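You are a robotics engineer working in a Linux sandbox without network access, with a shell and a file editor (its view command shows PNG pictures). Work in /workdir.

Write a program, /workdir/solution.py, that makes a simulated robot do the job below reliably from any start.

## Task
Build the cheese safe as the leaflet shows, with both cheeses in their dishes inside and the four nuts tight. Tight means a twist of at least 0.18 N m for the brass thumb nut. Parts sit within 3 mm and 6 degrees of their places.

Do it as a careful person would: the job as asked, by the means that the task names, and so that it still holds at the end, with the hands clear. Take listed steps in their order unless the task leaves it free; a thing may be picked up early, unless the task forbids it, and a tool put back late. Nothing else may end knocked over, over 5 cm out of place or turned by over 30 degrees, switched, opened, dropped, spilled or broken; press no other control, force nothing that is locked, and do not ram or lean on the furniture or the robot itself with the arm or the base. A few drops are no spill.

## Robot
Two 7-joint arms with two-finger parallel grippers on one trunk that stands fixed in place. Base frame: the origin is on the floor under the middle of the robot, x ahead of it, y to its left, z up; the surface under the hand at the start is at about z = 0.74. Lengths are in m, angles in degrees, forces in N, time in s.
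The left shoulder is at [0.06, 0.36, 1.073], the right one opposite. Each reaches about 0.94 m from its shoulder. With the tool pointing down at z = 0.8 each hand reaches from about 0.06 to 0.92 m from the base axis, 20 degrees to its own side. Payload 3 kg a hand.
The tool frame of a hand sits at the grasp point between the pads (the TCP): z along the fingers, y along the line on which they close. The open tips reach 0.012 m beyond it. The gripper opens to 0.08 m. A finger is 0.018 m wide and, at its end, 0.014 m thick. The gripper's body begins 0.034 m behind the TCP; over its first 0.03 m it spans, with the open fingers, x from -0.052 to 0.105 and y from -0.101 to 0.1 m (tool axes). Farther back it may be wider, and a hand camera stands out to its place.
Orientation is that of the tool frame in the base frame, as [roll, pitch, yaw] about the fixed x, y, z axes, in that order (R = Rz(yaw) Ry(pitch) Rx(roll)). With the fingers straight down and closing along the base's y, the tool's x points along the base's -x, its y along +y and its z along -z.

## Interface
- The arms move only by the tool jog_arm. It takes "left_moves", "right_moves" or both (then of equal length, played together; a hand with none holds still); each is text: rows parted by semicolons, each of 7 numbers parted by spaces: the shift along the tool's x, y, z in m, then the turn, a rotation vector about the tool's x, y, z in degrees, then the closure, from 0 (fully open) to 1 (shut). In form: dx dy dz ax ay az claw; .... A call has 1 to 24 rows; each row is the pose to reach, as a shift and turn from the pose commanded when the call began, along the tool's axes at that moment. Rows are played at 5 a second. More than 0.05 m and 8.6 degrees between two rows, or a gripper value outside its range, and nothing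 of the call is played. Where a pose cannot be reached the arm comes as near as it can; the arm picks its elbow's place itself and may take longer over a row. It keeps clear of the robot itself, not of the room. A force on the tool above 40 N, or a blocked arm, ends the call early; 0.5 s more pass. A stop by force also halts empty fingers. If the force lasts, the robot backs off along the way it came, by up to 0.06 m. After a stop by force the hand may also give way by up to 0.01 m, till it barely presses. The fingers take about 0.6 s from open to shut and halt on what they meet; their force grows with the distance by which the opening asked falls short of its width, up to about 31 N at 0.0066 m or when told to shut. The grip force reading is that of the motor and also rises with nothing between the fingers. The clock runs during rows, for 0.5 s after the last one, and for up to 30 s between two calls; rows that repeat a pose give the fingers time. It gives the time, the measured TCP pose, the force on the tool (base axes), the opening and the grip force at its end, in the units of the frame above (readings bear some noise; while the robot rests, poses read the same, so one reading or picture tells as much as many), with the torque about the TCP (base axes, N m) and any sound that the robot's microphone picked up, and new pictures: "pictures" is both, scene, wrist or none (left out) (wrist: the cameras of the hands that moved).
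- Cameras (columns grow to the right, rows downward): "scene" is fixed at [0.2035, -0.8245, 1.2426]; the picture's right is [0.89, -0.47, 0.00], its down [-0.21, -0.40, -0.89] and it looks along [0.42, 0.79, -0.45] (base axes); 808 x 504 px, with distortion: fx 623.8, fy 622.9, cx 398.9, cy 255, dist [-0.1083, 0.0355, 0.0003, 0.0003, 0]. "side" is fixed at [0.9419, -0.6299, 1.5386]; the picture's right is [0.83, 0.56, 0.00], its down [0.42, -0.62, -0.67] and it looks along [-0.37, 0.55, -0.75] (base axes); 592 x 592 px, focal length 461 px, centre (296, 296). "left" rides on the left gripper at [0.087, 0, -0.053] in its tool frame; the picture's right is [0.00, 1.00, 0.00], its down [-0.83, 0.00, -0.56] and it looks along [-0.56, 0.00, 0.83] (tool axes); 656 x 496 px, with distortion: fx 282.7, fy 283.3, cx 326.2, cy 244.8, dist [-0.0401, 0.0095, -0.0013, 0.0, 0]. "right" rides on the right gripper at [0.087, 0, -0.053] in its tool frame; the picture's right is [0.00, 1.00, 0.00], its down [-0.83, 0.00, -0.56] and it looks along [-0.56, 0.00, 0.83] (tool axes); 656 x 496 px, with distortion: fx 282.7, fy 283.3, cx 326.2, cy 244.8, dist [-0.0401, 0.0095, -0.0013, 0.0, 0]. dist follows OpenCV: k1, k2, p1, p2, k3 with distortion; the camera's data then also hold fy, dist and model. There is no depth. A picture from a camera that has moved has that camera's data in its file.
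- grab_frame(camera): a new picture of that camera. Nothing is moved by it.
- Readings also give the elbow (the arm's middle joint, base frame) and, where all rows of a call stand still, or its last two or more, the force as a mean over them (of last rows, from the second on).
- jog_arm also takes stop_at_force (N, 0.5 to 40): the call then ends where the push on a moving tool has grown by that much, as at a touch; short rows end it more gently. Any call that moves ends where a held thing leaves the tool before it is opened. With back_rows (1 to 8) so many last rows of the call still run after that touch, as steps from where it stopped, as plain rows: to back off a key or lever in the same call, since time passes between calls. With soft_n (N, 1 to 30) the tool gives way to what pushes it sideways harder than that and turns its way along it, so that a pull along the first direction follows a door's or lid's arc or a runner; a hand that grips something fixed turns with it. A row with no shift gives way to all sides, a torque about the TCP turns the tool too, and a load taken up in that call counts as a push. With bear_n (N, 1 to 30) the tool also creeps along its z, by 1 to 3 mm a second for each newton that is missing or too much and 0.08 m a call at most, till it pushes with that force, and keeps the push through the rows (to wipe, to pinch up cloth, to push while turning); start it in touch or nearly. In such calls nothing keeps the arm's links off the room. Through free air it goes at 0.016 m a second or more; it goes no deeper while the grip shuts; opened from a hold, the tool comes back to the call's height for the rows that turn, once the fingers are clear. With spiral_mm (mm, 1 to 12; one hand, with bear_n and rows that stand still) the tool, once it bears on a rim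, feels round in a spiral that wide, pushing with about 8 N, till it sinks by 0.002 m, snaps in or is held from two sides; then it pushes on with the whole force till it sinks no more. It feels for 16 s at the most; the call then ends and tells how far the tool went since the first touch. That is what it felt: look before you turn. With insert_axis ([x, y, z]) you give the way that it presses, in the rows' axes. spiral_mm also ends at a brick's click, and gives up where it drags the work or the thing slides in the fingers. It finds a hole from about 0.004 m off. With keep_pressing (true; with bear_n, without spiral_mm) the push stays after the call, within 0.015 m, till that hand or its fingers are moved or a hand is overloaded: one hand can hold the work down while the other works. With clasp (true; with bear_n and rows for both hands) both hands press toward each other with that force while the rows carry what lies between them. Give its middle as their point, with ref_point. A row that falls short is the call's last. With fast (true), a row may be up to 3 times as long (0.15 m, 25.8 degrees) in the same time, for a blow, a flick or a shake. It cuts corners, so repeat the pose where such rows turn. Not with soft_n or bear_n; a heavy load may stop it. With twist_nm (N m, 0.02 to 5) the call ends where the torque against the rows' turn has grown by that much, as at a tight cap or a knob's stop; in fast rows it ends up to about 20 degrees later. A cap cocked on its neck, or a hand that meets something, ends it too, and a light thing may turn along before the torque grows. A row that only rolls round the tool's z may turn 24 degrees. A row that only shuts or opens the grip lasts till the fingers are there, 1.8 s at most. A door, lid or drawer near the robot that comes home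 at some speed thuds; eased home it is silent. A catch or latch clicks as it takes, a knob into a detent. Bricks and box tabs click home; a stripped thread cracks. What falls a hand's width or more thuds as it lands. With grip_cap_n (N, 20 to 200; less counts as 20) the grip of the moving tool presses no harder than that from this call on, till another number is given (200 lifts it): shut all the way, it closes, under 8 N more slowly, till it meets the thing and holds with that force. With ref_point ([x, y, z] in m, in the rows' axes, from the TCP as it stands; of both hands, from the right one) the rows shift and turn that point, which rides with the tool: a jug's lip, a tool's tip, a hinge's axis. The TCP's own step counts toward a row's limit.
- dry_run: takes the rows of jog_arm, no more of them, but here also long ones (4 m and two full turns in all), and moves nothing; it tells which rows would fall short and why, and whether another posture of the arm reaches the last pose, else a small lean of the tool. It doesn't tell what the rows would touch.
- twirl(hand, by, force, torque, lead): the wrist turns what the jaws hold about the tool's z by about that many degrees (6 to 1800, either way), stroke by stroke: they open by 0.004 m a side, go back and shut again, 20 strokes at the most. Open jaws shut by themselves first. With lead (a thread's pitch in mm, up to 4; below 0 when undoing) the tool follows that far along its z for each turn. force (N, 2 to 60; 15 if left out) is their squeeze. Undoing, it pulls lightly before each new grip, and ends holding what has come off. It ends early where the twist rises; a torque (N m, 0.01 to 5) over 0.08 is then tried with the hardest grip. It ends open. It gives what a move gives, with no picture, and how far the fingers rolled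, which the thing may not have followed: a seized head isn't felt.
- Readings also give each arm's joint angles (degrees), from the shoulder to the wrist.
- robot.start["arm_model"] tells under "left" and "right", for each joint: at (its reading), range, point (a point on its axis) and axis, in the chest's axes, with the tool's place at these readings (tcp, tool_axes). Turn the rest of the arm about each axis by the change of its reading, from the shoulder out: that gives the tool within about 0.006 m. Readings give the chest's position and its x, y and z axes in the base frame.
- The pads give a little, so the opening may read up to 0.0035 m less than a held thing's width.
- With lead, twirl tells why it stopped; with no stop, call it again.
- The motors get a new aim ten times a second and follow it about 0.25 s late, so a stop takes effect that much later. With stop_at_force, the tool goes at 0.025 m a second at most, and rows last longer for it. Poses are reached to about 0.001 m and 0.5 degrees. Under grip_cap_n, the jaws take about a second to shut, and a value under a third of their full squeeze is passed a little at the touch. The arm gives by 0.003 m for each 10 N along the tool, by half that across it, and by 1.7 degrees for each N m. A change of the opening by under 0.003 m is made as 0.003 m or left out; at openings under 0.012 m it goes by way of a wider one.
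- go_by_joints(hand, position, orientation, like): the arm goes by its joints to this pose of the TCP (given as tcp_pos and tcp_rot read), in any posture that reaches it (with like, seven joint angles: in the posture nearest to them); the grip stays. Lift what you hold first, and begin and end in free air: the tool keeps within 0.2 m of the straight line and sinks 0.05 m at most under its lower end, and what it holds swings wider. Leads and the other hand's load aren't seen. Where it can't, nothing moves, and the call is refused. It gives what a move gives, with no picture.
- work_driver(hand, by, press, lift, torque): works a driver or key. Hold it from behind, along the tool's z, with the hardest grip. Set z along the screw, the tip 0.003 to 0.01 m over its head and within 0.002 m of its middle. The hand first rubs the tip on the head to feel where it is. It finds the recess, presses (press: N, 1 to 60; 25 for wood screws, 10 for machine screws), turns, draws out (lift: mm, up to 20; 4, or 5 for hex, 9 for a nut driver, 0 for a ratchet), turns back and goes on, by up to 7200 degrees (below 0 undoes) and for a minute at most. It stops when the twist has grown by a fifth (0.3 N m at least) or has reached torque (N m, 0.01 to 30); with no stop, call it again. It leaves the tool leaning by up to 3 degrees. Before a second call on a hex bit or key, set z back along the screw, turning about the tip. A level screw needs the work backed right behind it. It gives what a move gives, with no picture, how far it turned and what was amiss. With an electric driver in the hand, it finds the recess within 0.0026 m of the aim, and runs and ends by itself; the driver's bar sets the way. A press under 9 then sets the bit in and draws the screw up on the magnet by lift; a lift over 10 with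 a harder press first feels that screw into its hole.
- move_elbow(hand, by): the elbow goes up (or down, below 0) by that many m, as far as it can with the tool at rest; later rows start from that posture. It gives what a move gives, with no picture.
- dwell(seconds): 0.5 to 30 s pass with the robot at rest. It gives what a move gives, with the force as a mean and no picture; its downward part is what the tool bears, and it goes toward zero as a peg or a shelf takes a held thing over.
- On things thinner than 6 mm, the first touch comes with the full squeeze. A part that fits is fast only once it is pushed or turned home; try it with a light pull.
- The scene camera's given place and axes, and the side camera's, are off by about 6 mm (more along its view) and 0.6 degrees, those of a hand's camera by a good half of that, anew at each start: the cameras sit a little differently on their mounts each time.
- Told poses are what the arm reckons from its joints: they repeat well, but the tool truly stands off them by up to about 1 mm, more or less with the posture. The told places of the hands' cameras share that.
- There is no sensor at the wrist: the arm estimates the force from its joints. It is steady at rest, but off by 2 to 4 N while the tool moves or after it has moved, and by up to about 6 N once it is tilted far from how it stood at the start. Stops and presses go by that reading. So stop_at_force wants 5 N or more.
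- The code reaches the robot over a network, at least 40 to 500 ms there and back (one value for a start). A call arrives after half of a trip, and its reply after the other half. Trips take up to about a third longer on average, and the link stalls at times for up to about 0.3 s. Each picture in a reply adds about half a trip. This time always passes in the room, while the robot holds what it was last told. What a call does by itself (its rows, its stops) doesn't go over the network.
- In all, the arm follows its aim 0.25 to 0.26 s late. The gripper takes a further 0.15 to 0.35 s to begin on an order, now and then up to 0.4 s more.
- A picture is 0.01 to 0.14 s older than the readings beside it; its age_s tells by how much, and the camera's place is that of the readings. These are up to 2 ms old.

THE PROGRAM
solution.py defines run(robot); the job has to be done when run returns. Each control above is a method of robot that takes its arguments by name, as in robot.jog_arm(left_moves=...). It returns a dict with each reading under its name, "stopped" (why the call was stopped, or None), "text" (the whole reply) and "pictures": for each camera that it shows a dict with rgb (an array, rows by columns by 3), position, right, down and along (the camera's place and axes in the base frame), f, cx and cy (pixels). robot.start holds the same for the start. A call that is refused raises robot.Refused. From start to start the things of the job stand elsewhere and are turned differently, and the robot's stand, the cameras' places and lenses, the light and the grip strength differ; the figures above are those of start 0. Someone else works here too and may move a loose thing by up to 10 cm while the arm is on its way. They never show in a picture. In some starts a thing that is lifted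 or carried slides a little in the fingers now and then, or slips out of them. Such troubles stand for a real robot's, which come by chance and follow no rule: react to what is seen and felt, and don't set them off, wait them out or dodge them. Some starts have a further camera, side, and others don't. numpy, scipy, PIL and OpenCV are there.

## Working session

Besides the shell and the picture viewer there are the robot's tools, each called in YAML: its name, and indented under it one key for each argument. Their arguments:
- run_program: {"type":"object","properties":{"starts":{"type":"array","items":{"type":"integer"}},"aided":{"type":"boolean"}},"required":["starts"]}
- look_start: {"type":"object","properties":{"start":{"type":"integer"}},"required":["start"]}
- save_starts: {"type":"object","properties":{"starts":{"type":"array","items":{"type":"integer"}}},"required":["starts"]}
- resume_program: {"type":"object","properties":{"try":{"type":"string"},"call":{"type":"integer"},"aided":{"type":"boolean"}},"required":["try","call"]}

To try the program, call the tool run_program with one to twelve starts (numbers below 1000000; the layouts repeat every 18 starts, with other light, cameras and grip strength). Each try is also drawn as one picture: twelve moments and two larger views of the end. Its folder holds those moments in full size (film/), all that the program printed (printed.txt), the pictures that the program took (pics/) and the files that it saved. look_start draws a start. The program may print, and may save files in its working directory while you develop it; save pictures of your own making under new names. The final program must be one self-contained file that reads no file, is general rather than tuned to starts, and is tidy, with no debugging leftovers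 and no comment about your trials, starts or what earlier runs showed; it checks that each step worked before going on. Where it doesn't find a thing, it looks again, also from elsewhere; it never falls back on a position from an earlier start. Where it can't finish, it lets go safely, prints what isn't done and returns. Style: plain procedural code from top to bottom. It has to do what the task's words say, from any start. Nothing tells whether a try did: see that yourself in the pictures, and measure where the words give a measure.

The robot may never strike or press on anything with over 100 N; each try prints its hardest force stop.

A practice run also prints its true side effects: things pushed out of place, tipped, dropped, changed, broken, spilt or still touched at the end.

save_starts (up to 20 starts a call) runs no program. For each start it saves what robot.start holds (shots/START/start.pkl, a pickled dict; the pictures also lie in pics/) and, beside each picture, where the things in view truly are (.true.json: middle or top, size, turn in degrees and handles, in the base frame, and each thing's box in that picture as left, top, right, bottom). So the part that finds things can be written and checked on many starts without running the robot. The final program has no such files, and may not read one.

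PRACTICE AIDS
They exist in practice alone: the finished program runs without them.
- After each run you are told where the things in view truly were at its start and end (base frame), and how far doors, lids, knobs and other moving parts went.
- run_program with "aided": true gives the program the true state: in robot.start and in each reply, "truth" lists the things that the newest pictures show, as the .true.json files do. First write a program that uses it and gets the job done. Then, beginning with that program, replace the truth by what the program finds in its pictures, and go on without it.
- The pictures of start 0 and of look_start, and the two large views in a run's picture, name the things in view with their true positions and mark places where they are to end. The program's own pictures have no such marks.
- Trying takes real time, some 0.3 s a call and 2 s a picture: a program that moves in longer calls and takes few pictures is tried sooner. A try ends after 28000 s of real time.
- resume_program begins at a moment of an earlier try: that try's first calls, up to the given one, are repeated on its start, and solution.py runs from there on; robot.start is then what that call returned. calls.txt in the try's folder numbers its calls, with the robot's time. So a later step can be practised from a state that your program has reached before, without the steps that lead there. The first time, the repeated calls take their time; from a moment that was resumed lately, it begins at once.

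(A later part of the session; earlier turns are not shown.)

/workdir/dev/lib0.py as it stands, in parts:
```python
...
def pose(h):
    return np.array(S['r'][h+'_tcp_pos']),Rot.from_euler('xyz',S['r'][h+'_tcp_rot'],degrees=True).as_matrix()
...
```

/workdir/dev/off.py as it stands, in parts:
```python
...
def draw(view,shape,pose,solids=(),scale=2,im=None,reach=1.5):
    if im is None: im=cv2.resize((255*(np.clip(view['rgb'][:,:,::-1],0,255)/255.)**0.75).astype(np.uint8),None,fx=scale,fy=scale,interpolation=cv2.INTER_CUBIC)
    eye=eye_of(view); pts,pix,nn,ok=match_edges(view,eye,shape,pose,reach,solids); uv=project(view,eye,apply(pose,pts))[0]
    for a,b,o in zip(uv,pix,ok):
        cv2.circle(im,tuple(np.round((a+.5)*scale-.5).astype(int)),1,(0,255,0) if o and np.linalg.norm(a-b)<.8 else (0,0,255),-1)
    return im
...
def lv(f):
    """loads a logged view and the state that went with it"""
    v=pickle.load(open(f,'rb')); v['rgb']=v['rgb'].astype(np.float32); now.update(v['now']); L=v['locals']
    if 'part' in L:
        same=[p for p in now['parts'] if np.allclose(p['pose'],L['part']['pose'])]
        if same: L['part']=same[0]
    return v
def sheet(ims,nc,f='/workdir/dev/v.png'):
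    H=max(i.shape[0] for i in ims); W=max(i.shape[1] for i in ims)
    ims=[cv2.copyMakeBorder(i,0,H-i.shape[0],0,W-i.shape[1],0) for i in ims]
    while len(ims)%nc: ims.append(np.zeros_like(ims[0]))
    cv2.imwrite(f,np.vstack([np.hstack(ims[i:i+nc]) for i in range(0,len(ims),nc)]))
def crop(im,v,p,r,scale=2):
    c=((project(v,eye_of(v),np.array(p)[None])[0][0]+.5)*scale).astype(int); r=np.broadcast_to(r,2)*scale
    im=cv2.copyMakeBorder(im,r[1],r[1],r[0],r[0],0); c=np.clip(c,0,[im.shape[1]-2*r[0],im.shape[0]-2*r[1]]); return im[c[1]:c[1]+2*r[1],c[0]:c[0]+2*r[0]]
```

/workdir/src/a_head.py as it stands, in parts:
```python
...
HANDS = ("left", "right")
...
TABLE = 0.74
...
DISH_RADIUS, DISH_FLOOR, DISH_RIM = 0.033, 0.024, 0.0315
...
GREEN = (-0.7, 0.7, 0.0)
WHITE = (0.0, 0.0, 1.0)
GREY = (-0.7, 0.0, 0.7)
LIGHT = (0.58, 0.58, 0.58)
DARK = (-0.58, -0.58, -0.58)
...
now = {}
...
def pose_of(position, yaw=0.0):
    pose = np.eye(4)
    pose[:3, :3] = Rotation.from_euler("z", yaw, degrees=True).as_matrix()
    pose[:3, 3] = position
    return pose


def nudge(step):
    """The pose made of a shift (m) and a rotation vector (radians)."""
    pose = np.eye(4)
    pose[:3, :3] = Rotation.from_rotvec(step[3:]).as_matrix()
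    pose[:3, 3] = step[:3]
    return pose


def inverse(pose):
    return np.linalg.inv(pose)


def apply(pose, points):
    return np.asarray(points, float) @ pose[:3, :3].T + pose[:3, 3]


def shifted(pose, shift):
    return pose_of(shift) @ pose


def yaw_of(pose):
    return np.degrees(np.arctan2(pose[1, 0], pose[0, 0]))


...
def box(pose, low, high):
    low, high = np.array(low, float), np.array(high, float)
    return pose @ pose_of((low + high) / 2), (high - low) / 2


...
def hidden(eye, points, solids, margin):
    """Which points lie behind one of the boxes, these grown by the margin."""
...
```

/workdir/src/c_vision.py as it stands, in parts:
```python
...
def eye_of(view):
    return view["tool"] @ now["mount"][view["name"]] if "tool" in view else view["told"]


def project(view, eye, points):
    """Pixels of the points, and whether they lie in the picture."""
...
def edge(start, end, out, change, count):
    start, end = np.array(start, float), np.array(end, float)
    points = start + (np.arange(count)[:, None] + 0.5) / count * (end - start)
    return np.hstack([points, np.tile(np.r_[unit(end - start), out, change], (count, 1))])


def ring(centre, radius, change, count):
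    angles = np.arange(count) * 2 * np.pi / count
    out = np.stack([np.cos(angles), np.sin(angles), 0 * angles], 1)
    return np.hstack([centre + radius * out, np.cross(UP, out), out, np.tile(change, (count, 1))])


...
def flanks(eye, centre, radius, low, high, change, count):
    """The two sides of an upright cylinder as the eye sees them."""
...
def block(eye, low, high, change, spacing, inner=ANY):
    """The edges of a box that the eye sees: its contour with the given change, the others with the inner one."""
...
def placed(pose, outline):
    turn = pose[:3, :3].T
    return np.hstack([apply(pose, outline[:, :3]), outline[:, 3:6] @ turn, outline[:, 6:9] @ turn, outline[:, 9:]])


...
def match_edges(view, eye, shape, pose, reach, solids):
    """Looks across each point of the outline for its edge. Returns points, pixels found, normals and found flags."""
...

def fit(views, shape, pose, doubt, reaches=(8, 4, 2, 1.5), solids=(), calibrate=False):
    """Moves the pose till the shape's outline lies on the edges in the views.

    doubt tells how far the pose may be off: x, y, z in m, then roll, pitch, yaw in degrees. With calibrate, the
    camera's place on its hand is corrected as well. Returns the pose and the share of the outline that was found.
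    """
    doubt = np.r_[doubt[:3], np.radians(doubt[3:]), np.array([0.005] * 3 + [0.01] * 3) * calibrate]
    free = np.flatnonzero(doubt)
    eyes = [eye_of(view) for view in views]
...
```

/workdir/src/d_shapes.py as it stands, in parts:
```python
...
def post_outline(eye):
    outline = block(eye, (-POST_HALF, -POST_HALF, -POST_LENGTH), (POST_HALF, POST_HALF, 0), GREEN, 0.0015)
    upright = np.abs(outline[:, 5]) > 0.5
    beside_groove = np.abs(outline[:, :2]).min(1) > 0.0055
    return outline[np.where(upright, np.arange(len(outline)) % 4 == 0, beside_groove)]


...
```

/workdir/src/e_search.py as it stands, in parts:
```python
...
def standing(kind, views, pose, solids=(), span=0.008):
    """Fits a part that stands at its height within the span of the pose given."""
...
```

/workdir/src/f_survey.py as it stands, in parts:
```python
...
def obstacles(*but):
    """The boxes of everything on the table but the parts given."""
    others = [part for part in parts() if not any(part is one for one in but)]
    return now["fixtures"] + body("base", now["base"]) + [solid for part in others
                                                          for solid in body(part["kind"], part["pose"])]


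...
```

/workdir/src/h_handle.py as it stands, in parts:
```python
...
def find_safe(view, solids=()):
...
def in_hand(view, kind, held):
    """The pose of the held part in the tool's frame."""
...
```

View /workdir/runs/009_start8/film.png

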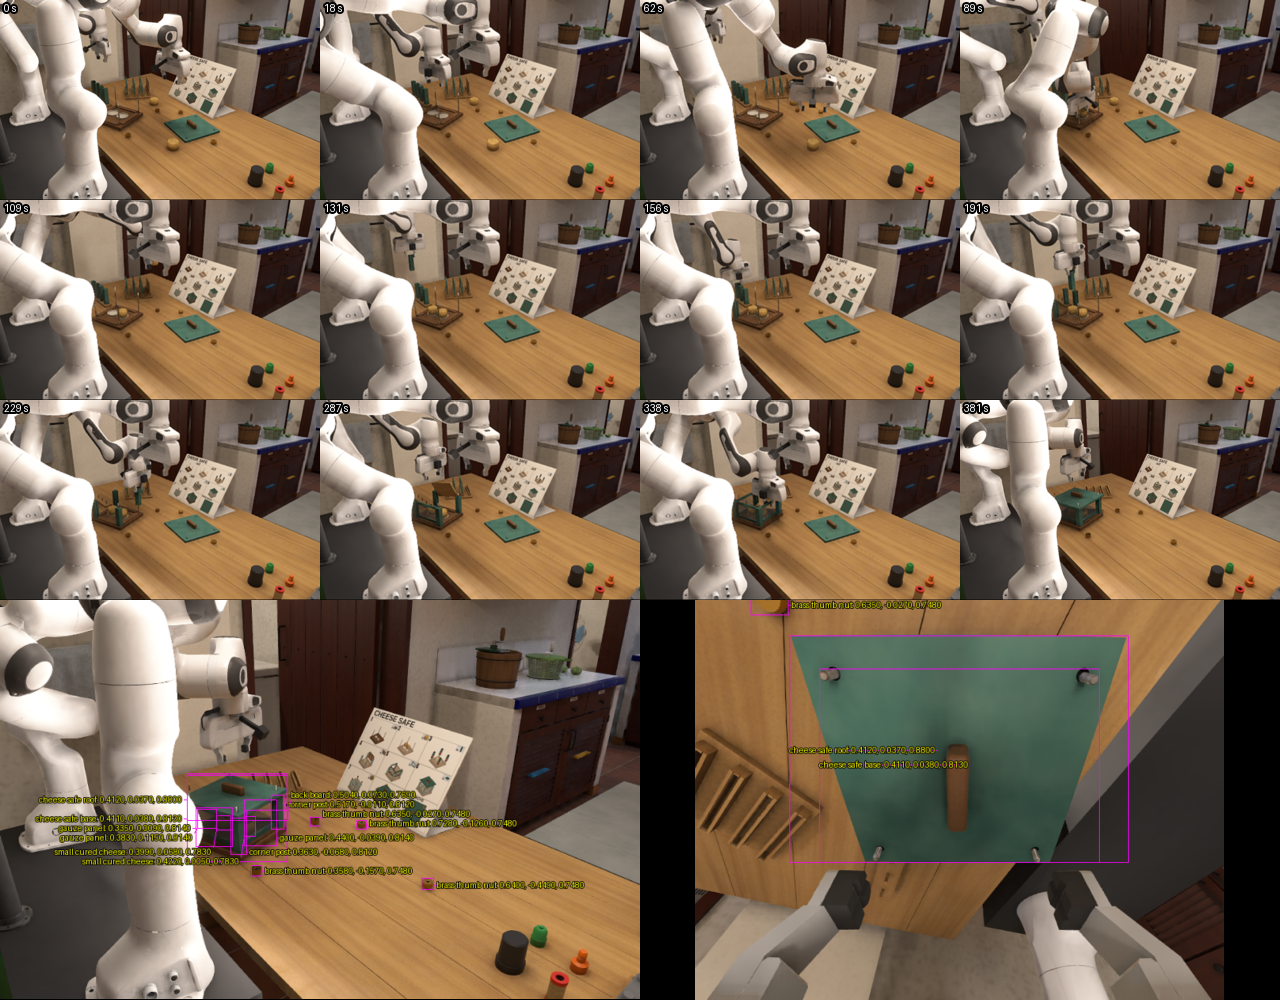

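```bash
cd /workdir && sed -n '/CHECKPOINT 107/,/CHECKPOINT 125/p' runs/009_start11/printed.txt | cut -c1-200; sed -n 108,125p runs/009_start11/calls.txt | tr '\n' ';'; echo; sed -n '/CHECKPOINT 12[0-9] take board/,+12p' runs/009_start8/printed.txt | cut -c1-200; ls runs/009_start11/film; grep -h in_hand runs/009_start*/printed.txt | cut -c1-120
cat > dev/x5.py <<'E'
exec(open('/workdir/dev/off.py').read())
ims=[]
for f in ('009_start11/v119','009_start11/v125','009_start8/v136','009_start8/v142'):
    v=lv('runs/%s.pkl'%f); find_safe(v); ims.append(draw(v,safe_outline,now['base'],(),1))
sheet(ims,2)
E
ls runs/009_start11/v1[12]* runs/009_start8/v1[34]*; python3 dev/x5.py
```

```text
CHECKPOINT 107 take post t=212
   [109] fit standing/post_outline share 1.00 d [ 0.77 -0.08  0.  ] rot [0.   0.   0.74]
grooves 0.29078296
   [111] fit standing/post_outline share 0.95 d [-0.33 -0.05  0.  ] rot [0.   0.   0.37]
grooves 0.61914754
width 0.0237 0.024 [1.  0.7 1.8]
  plan left 270 0 3.3
   [117] jog_arm STOPPED: stopped in row 8 (left hand): the held thing left the tool; the commanded pose is now the measured one
   [118] fit in_hand/outline share 0.12 d [ 0.97 -0.29  0.47] rot [ 0.03  0.59 -0.05]
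   [118] fit find_safe/safe_outline share 0.66 d [-0.27 -0.8  -0.1 ] rot [ 0.   0.  -0.1]
   [121] jog_arm STOPPED: stopped in row 4 (left hand): the force on the tool changed by as much as was asked; the commanded pose now lies on the row's line, as far along as the tool got
post put False [ 0.25 -0.88 42.13] [0.9 1.  1.1]
   [125] fit find_safe/safe_outline share 0.76 d [-0.11  0.48  0.16] rot [ 0.    0.   -0.03]
   [125] fit put/post_outline share 0.19 d [-3.24  1.14  0.21] rot [0. 0. 1.]
post sits 0.19387755102040816 [-3.24  1.14  0.21] 0.9973975370473741
CHECKPOINT 125 take board t=246
108 215.7 s jog_arm;109 215.9 s grab_frame;110 221.2 s jog_arm;111 221.3 s grab_frame;112 223.4 s jog_arm;113 225.3 s jog_arm;114 227.1 s jog_arm;115 228.4 s jog_arm;116 229.8 s jog_arm;117 231.9 s jog_arm;118 232.0 s grab_frame;119 235.4 s jog_arm;120 240.0 s jog_arm;121 241.5 s jog_arm;122 243.2 s jog_arm;123 244.0 s jog_arm;124 246.1 s jog_arm;125 246.2 s grab_frame;
CHECKPOINT 127 take board t=238
   [129] fit standing/board_outline share 0.63 d [-0.54 -0.47  0.  ] rot [0.   0.   0.32]
width 0.0055 0.006 [ 0.1  1.3 -0.9]
  plan left 180 0 1.5
   [136] fit in_hand/outline share 0.59 d [ 0.04  0.05 -0.11] rot [-0.06 -0.22 -0.37]
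   [136] fit find_safe/safe_outline share 0.81 d [ 0.37 -0.34  0.85] rot [0.   0.   0.05]
   [138] jog_arm STOPPED: stopped in row 7 (left hand): the force on the tool changed by as much as was asked; the commanded pose now lies on the row's line, as far along as the tool got
board put False [ 1.32  1.09 94.56] [-2.   4.4  1.9]
   [140] jog_arm STOPPED: stopped in row 5 (left hand): the force on the tool passed its limit at 57 N (the readings are from after the stop); the commanded pose is now the measured one
   [142] fit find_safe/safe_outline share 0.69 d [ 0.13 -0.1   1.1 ] rot [ 0.    0.   -0.13]
   [142] fit put/board_outline share 0.29 d [-0.03 -1.62  0.56] rot [ 0.    0.   -1.14]
board sits 0.2912621359223301 [-0.03 -1.62  0.56] -1.136764548816136
CHECKPOINT 142 take panel t=261
00_0s.png
01_19s.png
02_68s.png
03_87s.png
04_105s.png
05_133s.png
06_160s.png
07_199s.png
08_235s.png
09_282s.png
10_354s.png
11_398s.png
   [32] fit in_hand/outline share 0.77 d [-0.19  0.08 -0.27] rot [-0.   -2.57  0.  ]
   [48] fit in_hand/outline share 0.76 d [ 2.1   0.1  -1.43] rot [ 0.   -1.29 -0.  ]
   [64] fit in_hand/outline share 0.95 d [-1.04 -0.   -0.07] rot [ 0.06  0.47 -0.04]
   [82] fit in_hand/outline share 0.92 d [-0.07  0.09 -0.21] rot [-0.19  0.48 -0.01]
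   [100] fit in_hand/outline share 0.98 d [-0.42  0.06 -0.88] rot [ 0.01  0.14 -0.02]
   [118] fit in_hand/outline share 0.12 d [ 0.97 -0.29  0.47] rot [ 0.03  0.59 -0.05]
   [134] fit in_hand/outline share 0.66 d [-0.62  0.04 -0.45] rot [-0.15 -1.87  0.34]
   [150] fit in_hand/outline share 0.93 d [-0.29  0.18  0.71] rot [0.09 0.03 0.08]
   [166] fit in_hand/outline share 0.96 d [-0.28 -0.01  0.18] rot [ 0.06 -0.08  0.25]
   [182] fit in_hand/outline share 0.98 d [-0.96  0.09  0.49] rot [0.03 0.03 0.15]
   [205] fit in_hand/outline share 0.80 d [ 3.04 -0.1  -3.41] rot [-0.18 -0.2   0.21]
   [31] fit in_hand/outline share 0.67 d [ 0.15 -0.24 -1.49] rot [-0.   -0.75  0.  ]
   [46] fit in_hand/outline share 0.83 d [ 0.76 -0.37 -1.7 ] rot [-0.   -0.78 -0.  ]
   [62] fit in_hand/outline share 0.93 d [ 1.04 -0.45 -1.41] rot [-0.09  0.03 -0.02]
   [80] fit in_hand/outline share 0.95 d [ 0.41 -0.45 -1.86] rot [-0.3  -0.06 -0.05]
   [98] fit in_hand/outline share 0.93 d [ 0.2  -0.46 -1.6 ] rot [-0.05  0.47 -0.05]
   [116] fit in_hand/outline share 0.95 d [ 0.67 -0.44 -1.09] rot [-0.12  0.25 -0.07]
   [132] fit in_hand/outline share 0.95 d [-0.25 -0.6  -0.33] rot [-0.1  -0.25  0.08]
   [148] fit in_hand/outline share 1.00 d [ 0.99 -0.56 -0.43] rot [-0.14 -0.   -0.  ]
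   [164] fit in_hand/outline share 0.99 d [ 0.45 -0.6  -0.15] rot [-0.05 -0.22  0.1 ]
   [180] fit in_hand/outline share 0.67 d [-0.68 -0.47  0.24] rot [-0.04  0.79 -0.07]
   [37] fit in_hand/outline share 0.81 d [ 0.75 -0.38 -1.2 ] rot [-0.   -0.81  0.  ]
   [53] fit in_hand/outline share 0.81 d [ 0.73  0.04 -0.92] rot [-0.  -0.9 -0. ]
   [68] fit in_hand/outline share 0.98 d [ 0.16  0.03 -0.51] rot [-0.24  0.24  0.05]
   [84] fit in_hand/outline share 0.95 d [ 0.56  0.08 -1.29] rot [-0.01  0.28 -0.02]
   [102] fit in_hand/outline share 0.88 d [ 0.18  0.11 -0.21] rot [-0.15  0.14  0.06]
   [120] fit in_hand/outline share 0.92 d [ 0.3  -0.11 -0.81] rot [ 0.31  0.3  -0.06]
   [136] fit in_hand/outline share 0.59 d [ 0.04  0.05 -0.11] rot [-0.06 -0.22 -0.37]
   [151] fit in_hand/outline share 0.98 d [-0.18 -0.04  0.02] rot [ 0.01 -0.19 -0.34]
   [167] fit in_hand/outline share 0.96 d [-0.57  0.01 -0.36] rot [ 0.43 -0.19 -0.44]
   [183] fit in_hand/outline share 0.96 d [-0.31  0.04 -0.15] rot [ 0.28  0.1  -0.41]
   [207] fit in_hand/outline share 0.91 d [ 3.04  0.   -2.66] rot [-0.22  0.05  0.21]
runs/009_start11/v111.pkl
runs/009_start11/v118.pkl
runs/009_start11/v125.pkl
runs/009_start11/v127.pkl
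runs/009_start8/v136.pkl
runs/009_start8/v142.pkl
runs/009_start8/v144.pklTraceback (most recent call last):
  File "/workdir/dev/x5.py", line 4, in <module>
    v=lv('runs/%s.pkl'%f); find_safe(v); ims.append(draw(v,safe_outline,now['base'],(),1))
  File "<string>", line 24, in lv
FileNotFoundError: [Errno 2] No such file or directory: 'runs/009_start11/v119.pkl'
```

View /workdir/dev/v.png

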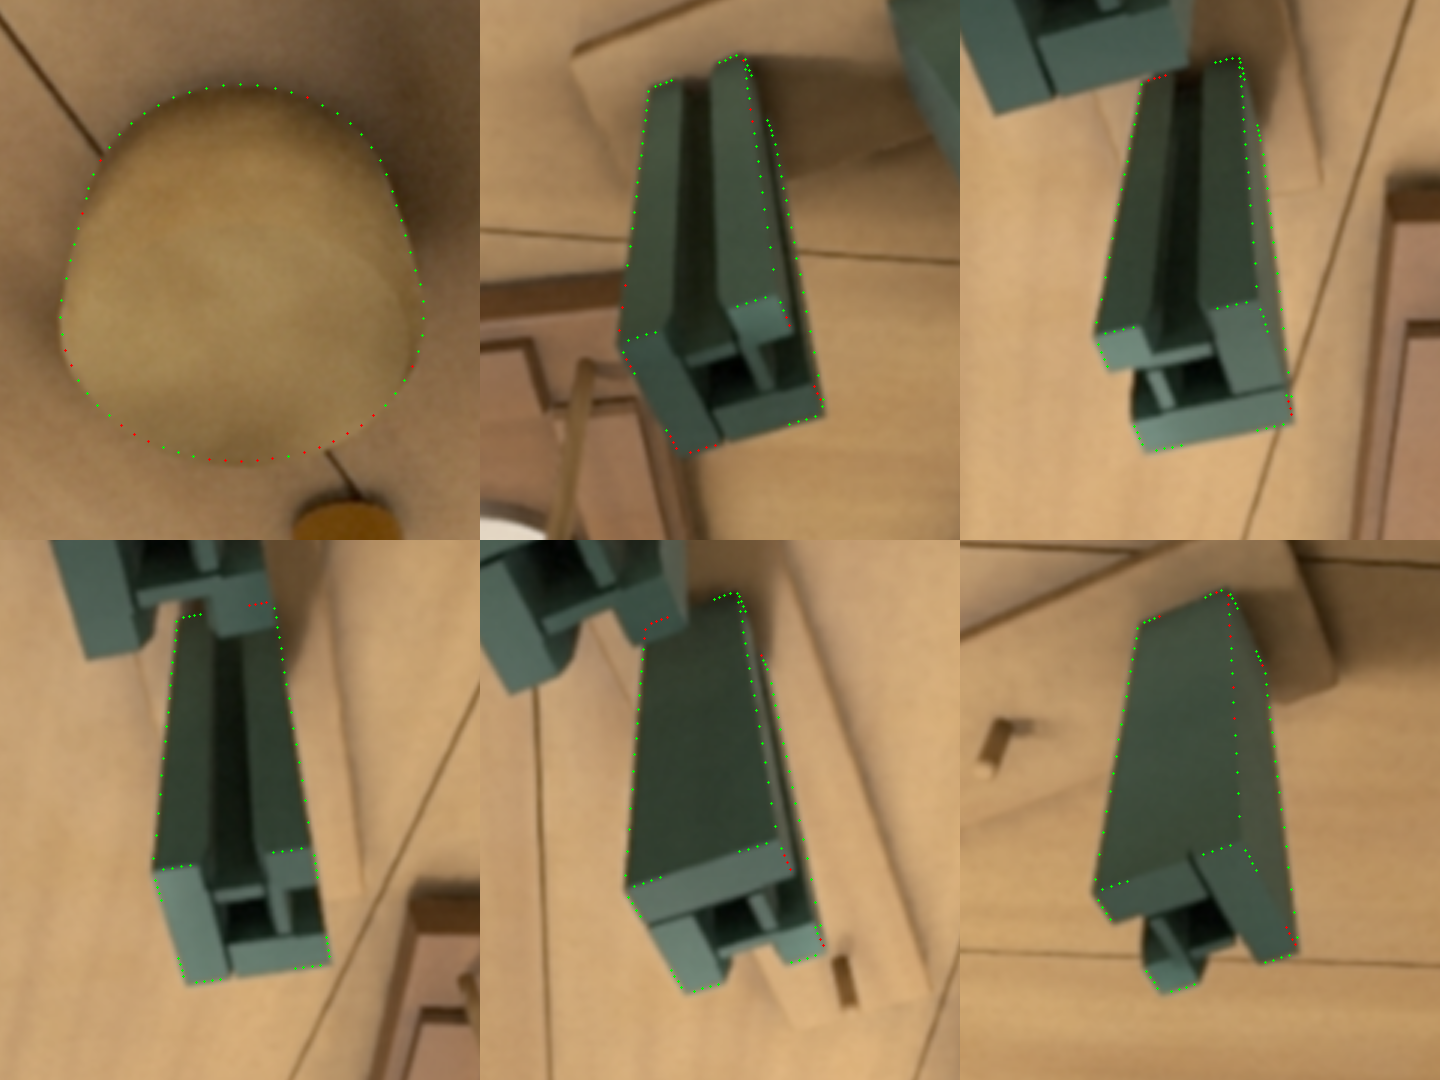

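```bash
cd /workdir && sed -i 's/v119/v118/' dev/x5.py && python3 dev/x5.py
```

```text
(no output)
```

View /workdir/dev/v.png

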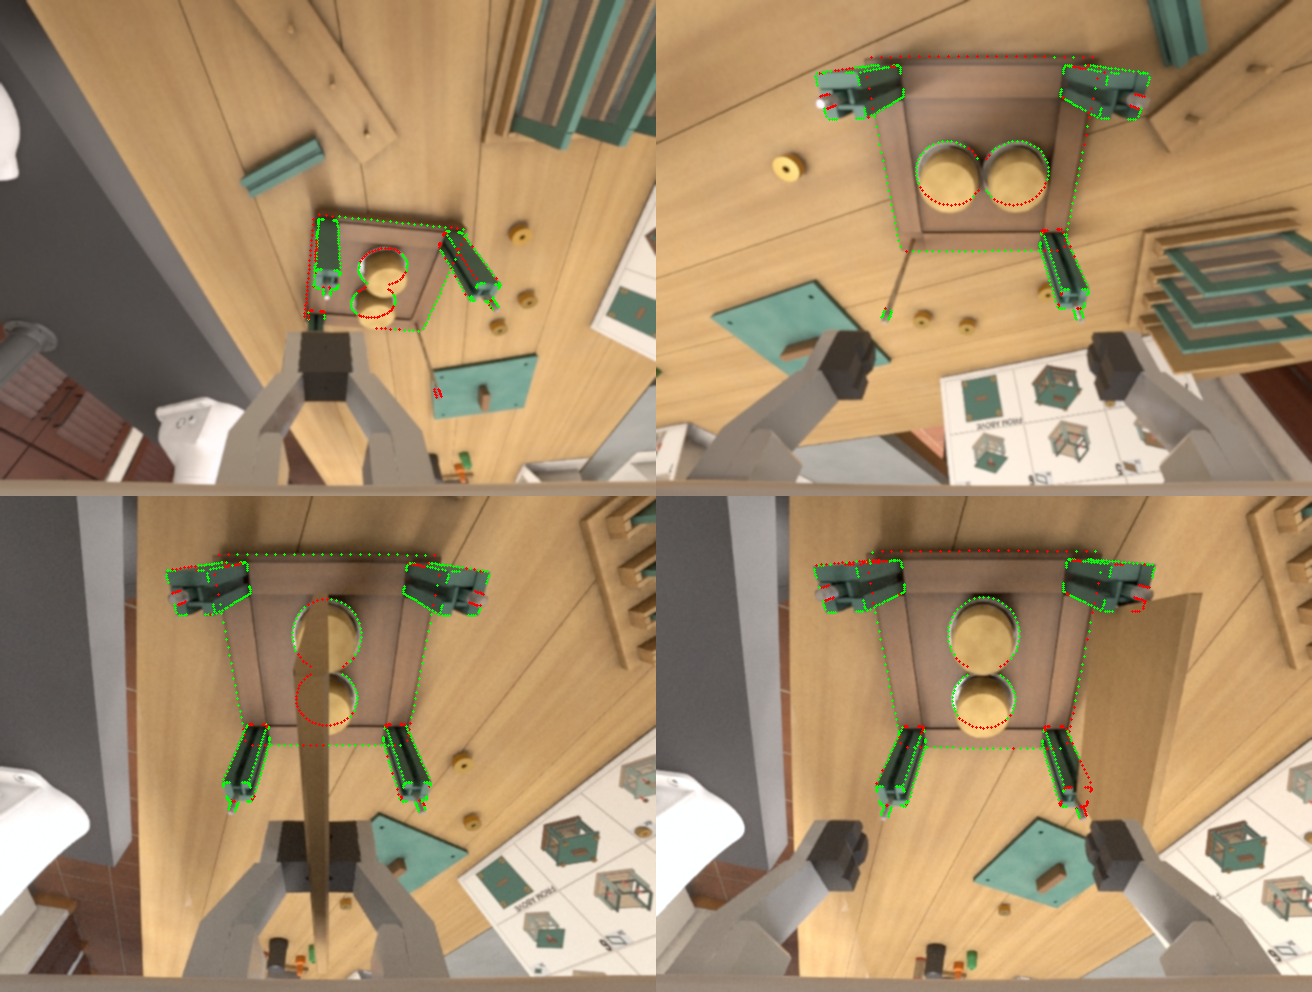

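```bash
cd /workdir && cat > dev/x5.py <<'E'
exec(open('/workdir/dev/off.py').read())
ims=[]
v=lv('runs/009_start8/v136.pkl'); held,q=in_hand(v,'board',v['locals']['held'])
ims.append(draw(v,board_outline,v['tool']@held,(),2)[100:992,500:800])
v=lv('runs/009_start8/v129.pkl'); p=v['locals']['part']; pose,q=standing('board',[v],p['pose'],obstacles(p)); print(pose[:3,3],yaw_of(pose))
ims.append(draw(v,board_outline,pose,obstacles(p),2)[0:892,400:900])
v=lv('runs/009_start8/v200.pkl'); p=v['locals']['part']; 
for th in (.008,.01,.012):
    ROOF_THICK=th; pose,q=standing('roof',[v],pose_of((.659,-.282,.74+th),yaw_of(p['pose']))); print(th,q,pose[:3,3],yaw_of(pose))
a=draw(v,roof_outline,pose,(),1)
v=lv('runs/009_start8/v207.pkl'); held=v['locals']['held']
for th in (.008,.01,.012):
    ROOF_THICK=th; h,q=in_hand(v,'roof',shifted(held,(0,0,.008-th))); print(th,q,h[:3,3])
b=draw(v,roof_outline,v['tool']@h,(),1)
ims.append(np.vstack([a,b])); H=992
cv2.imwrite('dev/v.png',np.hstack([cv2.copyMakeBorder(i,0,H-i.shape[0],0,0,0) for i in ims]))
E
python3 dev/x5.py
```

```text
[0.764  0.2474 0.845 ] 62.19108395179995
0.008 0.5 [ 0.6622 -0.2796  0.748 ] 79.2135108986066
0.01 0.5567010309278351 [ 0.6598 -0.2825  0.75  ] 79.33597869503387
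0.012 0.3829787234042553 [ 0.6596 -0.2842  0.752 ] 79.15549395866425
0.008 0.9259259259259259 [0.0031 0.0001 0.0133]
0.01 0.9259259259259259 [0.003  0.0001 0.0133]
0.012 0.9259259259259259 [0.0031 0.     0.0133]
```

View /workdir/dev/v.png

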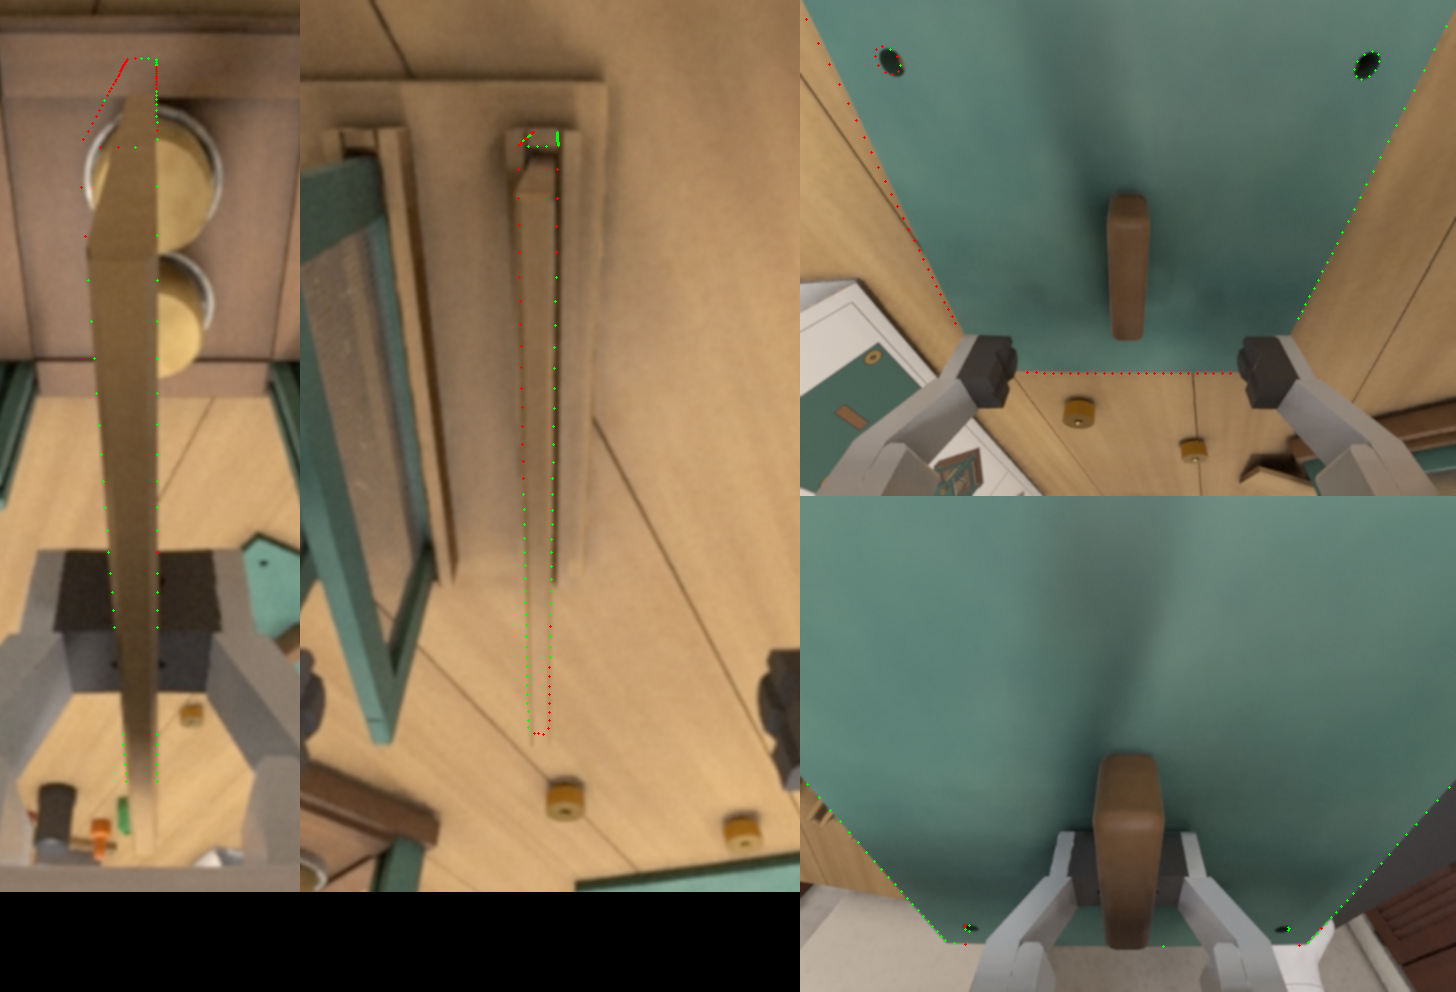

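```bash
cd /workdir && cat > dev/x5.py <<'E'
exec(open('/workdir/dev/off.py').read())
from scipy.optimize import least_squares
def bundle(views,shape,pose,g0,sig,names):
    """shape(eye,g); fits pose x,y,yaw + g, with per-view small shifts"""
    nv=len(views); z=np.r_[0,0,0,g0,np.zeros(3*nv)]; z0=z.copy(); S=np.r_[.01,.01,.05,sig,[.0004]*(3*nv)]; k=len(g0)
    P=lambda z,i: shifted(pose@nudge(np.r_[z[0],z[1],0,0,0,z[2]]),z[3+k+3*i:6+k+3*i])
    for reach in (6,4,3,2,2):
        obs=[]
        for i,v in enumerate(views):
            eye=eye_of(v); loc=apply(inverse(P(z,i)),eye[:3,3]); o=shape(loc,z[3:3+k])
            pts,pix,nn,ok=match_edges(v,eye,lambda e:o,P(z,i),reach,())
            idx=np.array([np.argmin(np.abs(o[:,:3]-p).sum(1)) for p in pts]); g=z[3:3+k]
            D=[]
            for j in range(k):
                o2=shape(loc,g+1e-7*np.eye(k)[j]); D.append((o2[idx,:3]-o[idx,:3])/1e-7 if len(o2)==len(o) else 0*pts)
            obs.append((pts[ok],pix[ok],nn[ok],np.array(D)[:,ok],g.copy()))
        def res(z): return np.r_[np.concatenate([((project(v,eye_of(v),apply(P(z,i),p+np.tensordot(z[3:3+k]-g,D,1)))[0]-q)*nn).sum(1)/.4 for i,(v,(p,q,nn,D,g)) in enumerate(zip(views,obs))]),(z-z0)/S]
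        r=least_squares(res,z,x_scale=S,loss='soft_l1'); z=r.x
    print(dict(zip(names,(z[3:3+k]*1e3).round(2).tolist())),P(z,0)[:3,3],yaw_of(P(z,0)),'med',np.median(abs(r.fun))*.4)
    return z[3:3+k],[P(z,i) for i in range(nv)]
def roof(eye,g):
    half,th,off,hr,hl,hw,hh=g
    parts=[block(eye,(-half,-half,0),(half,half,th),GREEN,.0061,LIGHT)]
    for x,y in itertools.product((off,-off),repeat=2): parts.append(ring((x,y,th),hr,DARK,12))
    h=block(eye,(-hl,-hw,th),(hl,hw,hh),(.7,-.7,0),.0029,(9,9,9)); parts.append(h[h[:,9]<5])
    return np.vstack(parts)
if __name__=='__main__':
  for run,c,yaw in (('009_start2',(.593,-.373),-17),('009_start8',(.659,-.282),-100),('009_start11',(.672,-.357),-88)):
    fs=[f for f in sorted(glob.glob('runs/%s/v*.pkl'%run)) if 189<int(f[-7:-4])<204]; vs=[lv(f) for f in fs]; print([(v['call'],v['caller']) for v in vs])
    g,Ps=bundle(vs,roof,pose_of((*c,TABLE),yaw),[.103,.010,.082,.004,.029,.008,.035],[.003]*7,'half th off hr hl hw hh'.split())
  v=vs[-1]; a=draw(v,lambda e:roof(e,g),Ps[-1],(),2); v=vs[-2]; b=crop(draw(v,lambda e:roof(e,g),Ps[-2],(),4),v,Ps[-2][:3,3],(70,124),4)
  cv2.imwrite('dev/v.png',np.hstack([a,b]))
E
python3 dev/x5.py; cp dev/x5.py dev/bundle.py
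```

```text
[(191, 'take'), (193, 'find_again'), (195, 'find_again'), (197, 'take'), (199, 'find_again'), (201, 'find_again'), (203, 'take')]
{'half': 102.87, 'th': 11.6, 'off': 81.96, 'hr': 4.07, 'hl': 33.43, 'hw': 7.63, 'hh': 36.7} [ 0.5932 -0.3721  0.74  ] -17.52954067836242 med 0.1581737932441425
[(190, 'put'), (194, 'take'), (196, 'find_again'), (198, 'find_again'), (200, 'take')]
{'half': 103.38, 'th': 9.16, 'off': 82.45, 'hr': 3.99, 'hl': 33.74, 'hw': 7.71, 'hh': 34.11} [ 0.6599 -0.2838  0.7406] -100.71514991023992 med 0.22915904927615616
[(192, 'take'), (194, 'find_again'), (196, 'find_again'), (198, 'take')]
{'half': 102.85, 'th': 11.7, 'off': 81.93, 'hr': 4.12, 'hl': 33.45, 'hw': 7.66, 'hh': 36.79} [ 0.6714 -0.3578  0.74  ] -87.85476964573706 med 0.11863208135222092
```

View /workdir/dev/v.png

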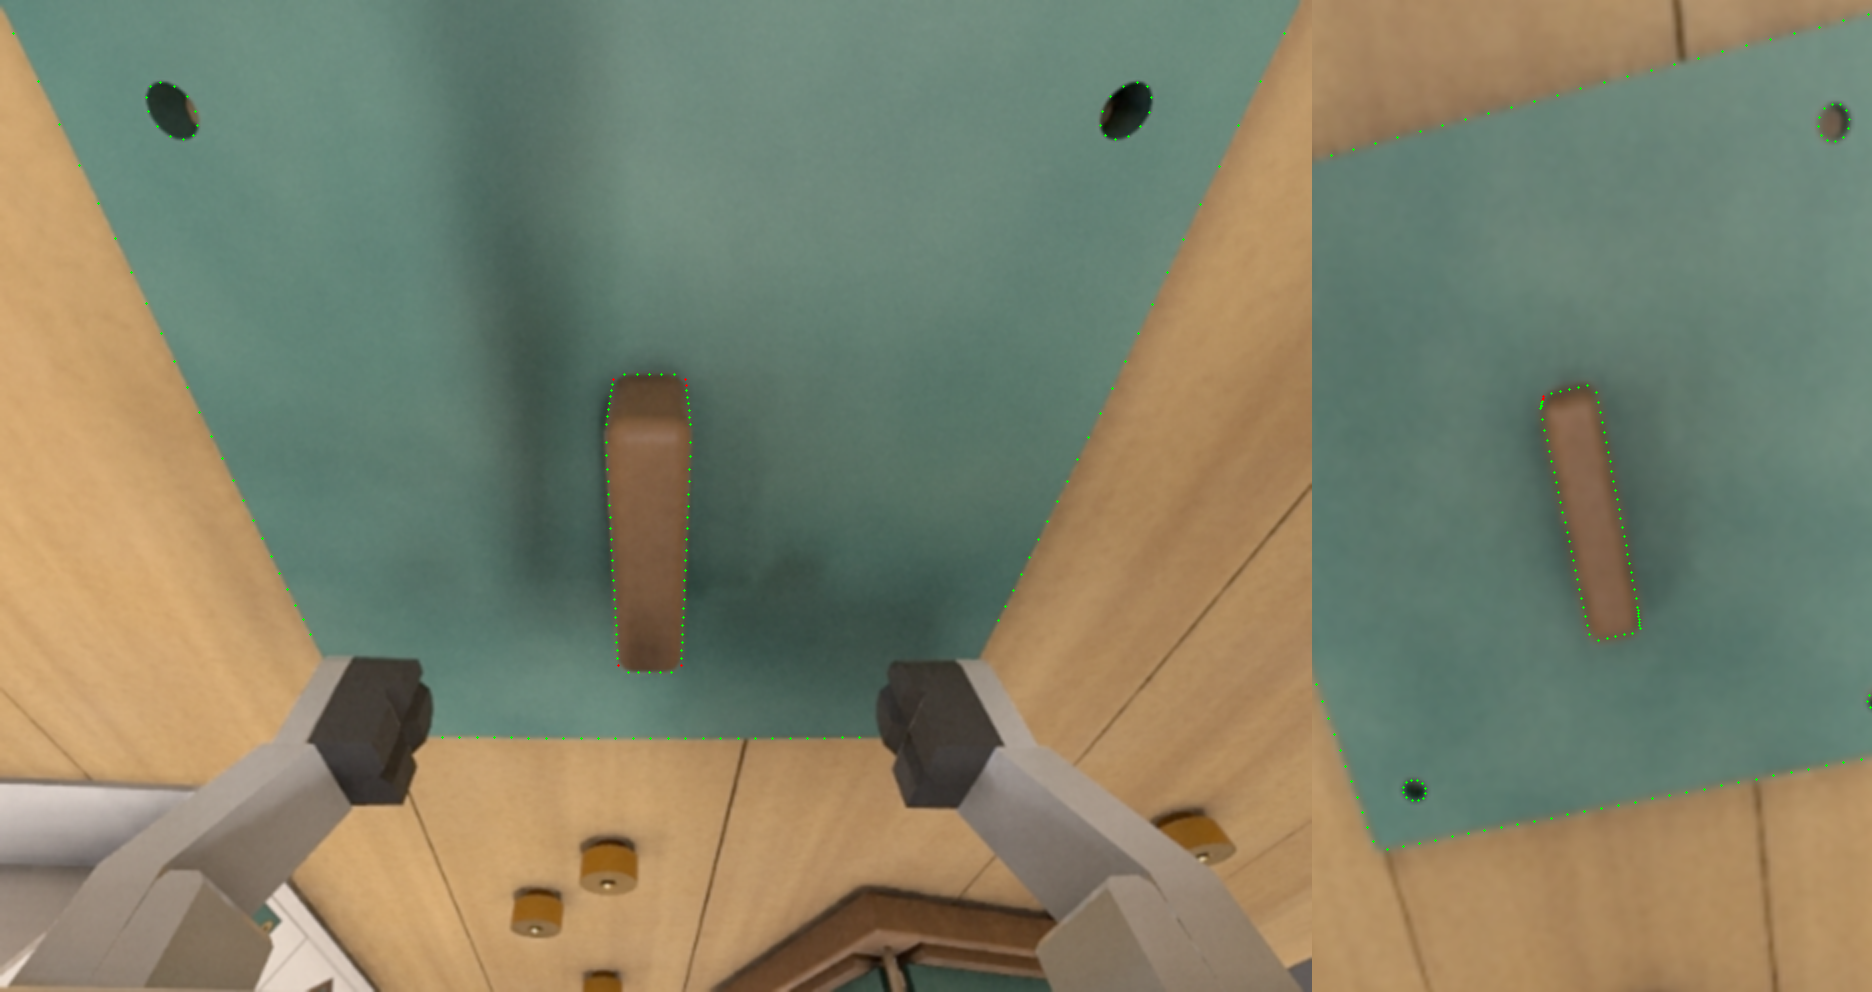

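```bash
cd /workdir && cat > dev/x5.py <<'E'
exec(open('/workdir/dev/bundle.py').read().split("if __name__")[0].replace("[.0004]*(3*nv)","[.0004,.0004,.002]*nv"))
def shape(eye,g):
    rr,rz,ph,pz,rod=g[:5]; parts=[]
    for sign in (1,-1):
        rim=ring((sign*DISH_RADIUS,0,rz),rr,WHITE,48); r0=ring((sign*DISH_RADIUS,0,0.03),.033,WHITE,48)
        ok=(np.abs(r0[:,0])>.006)&~hidden(eye,r0[:,:3],[box(pose_of((s*.033,0,0)),(-.024,-.024,.036),(.024,.024,.062)) for s in(1,-1)],0.002)
        parts.append(rim[ok])
    for q in range(4):
        turn=pose_of((0,0,0),90*q); local=apply(inverse(turn),eye)
        side=[flanks(local,(.082,.082),.003,.133,.145,GREY,6)]
        if local[0]<.08: side.append(edge((ph,-.06,pz),(ph,.06,pz),(1,0,0),DARK,24))
        parts.append(placed(turn,np.vstack(side)))
        if POSTS:
            seat=turn@pose_of((-.082,-.082,.122)); o=post_outline(apply(inverse(seat),eye)); o=o[o[:,2]>-.09]
            parts.append(placed(seat@pose_of((g[5+2*q],g[6+2*q],0)),o))
    return np.vstack(parts)
for run in ('009_start2','009_start8'):
    vs=[lv(f) for f in sorted(glob.glob('runs/%s/v*.pkl'%run)) if 100<int(f[-7:-4])<170]
    vs=[v for v in vs if v['caller']=='put' and sum(p['done'] for p in v['now']['parts']) in (5,6)][-3:]; print([v['call'] for v in vs])
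    for v in vs:
        if width is not None and 'held' in v['locals'] and v['solids'][1][0][1,3] is not None: pass
    POSTS=True; b=vs[-1]['now']['base']
    g,Ps=bundle(vs[1:],shape,pose_of((*b[:2,3],TABLE),yaw_of(b)),[.033,.0315,.1,.022,.082]+[0]*8,[.002,.003,1e-5,.003,1e-6]+[.0007]*8,'rr rz ph pz rod'.split()+list('abcdefgh')); print([round(1e3*(P[2,3]-TABLE),2) for P in Ps])
    POSTS=False
    for h in HANDS:
        vs=[lv(f) for f in sorted(glob.glob('runs/%s/v0[0-2]*.pkl'%run))]; vs=[v for v in vs if v['caller']=='calibrate' and v['name']==h]; lv('runs/%s/v%03d.pkl'%(run,{'009_start2':173,'009_start8':176}[run]))
        g,Ps=bundle(vs,shape,pose_of((*b[:2,3],TABLE),yaw_of(b)),[.033,.0315,.1,.022,.082],[.002,.003,1e-5,1e-5,1e-6],'rr rz ph pz rod'.split()); print([round(1e3*(P[2,3]-TABLE),2) for P in Ps])
E
python3 dev/x5.py
```

```text
[123, 132, 139]
{'rr': 33.1, 'rz': 31.49, 'ph': 100.0, 'pz': 21.97, 'rod': 82.0, 'a': -0.54, 'b': -0.0, 'c': -1.34, 'd': 0.19, 'e': -0.71, 'f': 0.37, 'g': -0.73, 'h': -0.22} [0.6134 0.0438 0.7404] 101.73398292767844 med 0.172903573892498
[np.float64(0.44), np.float64(0.41)]
{'rr': 32.91, 'rz': 31.51, 'ph': 100.0, 'pz': 22.0, 'rod': 82.0} [0.614  0.0438 0.7399] 101.74589612642573 med 0.1221337672724177
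[np.float64(-0.1), np.float64(0.49), np.float64(0.51)]
{'rr': 32.92, 'rz': 31.16, 'ph': 100.0, 'pz': 22.0, 'rod': 82.0} [0.615  0.0442 0.7399] 101.75625692528688 med 0.08334717334735404
[np.float64(-0.08), np.float64(0.54), np.float64(0.44)]
[127, 136, 142]
{'rr': 33.28, 'rz': 30.83, 'ph': 100.0, 'pz': 22.43, 'rod': 82.0, 'a': -1.03, 'b': -1.37, 'c': -0.82, 'd': -0.67, 'e': -0.08, 'f': -0.33, 'g': -0.14, 'h': -0.6} [0.4113 0.0373 0.7395] 110.58814059145745 med 0.206275495188763
[np.float64(-0.48), np.float64(-0.09)]
{'rr': 33.1, 'rz': 31.73, 'ph': 100.0, 'pz': 22.0, 'rod': 82.0} [0.4109 0.0372 0.7398] 110.52228876296554 med 0.11637535724712944
[np.float64(-0.17), np.float64(0.86), np.float64(0.13)]
{'rr': 33.05, 'rz': 31.28, 'ph': 100.0, 'pz': 22.0, 'rod': 82.0} [0.4119 0.0369 0.7399] 109.94790913878826 med 0.10226347303753183
[np.float64(-0.13), np.float64(0.79), np.float64(0.21)]
```

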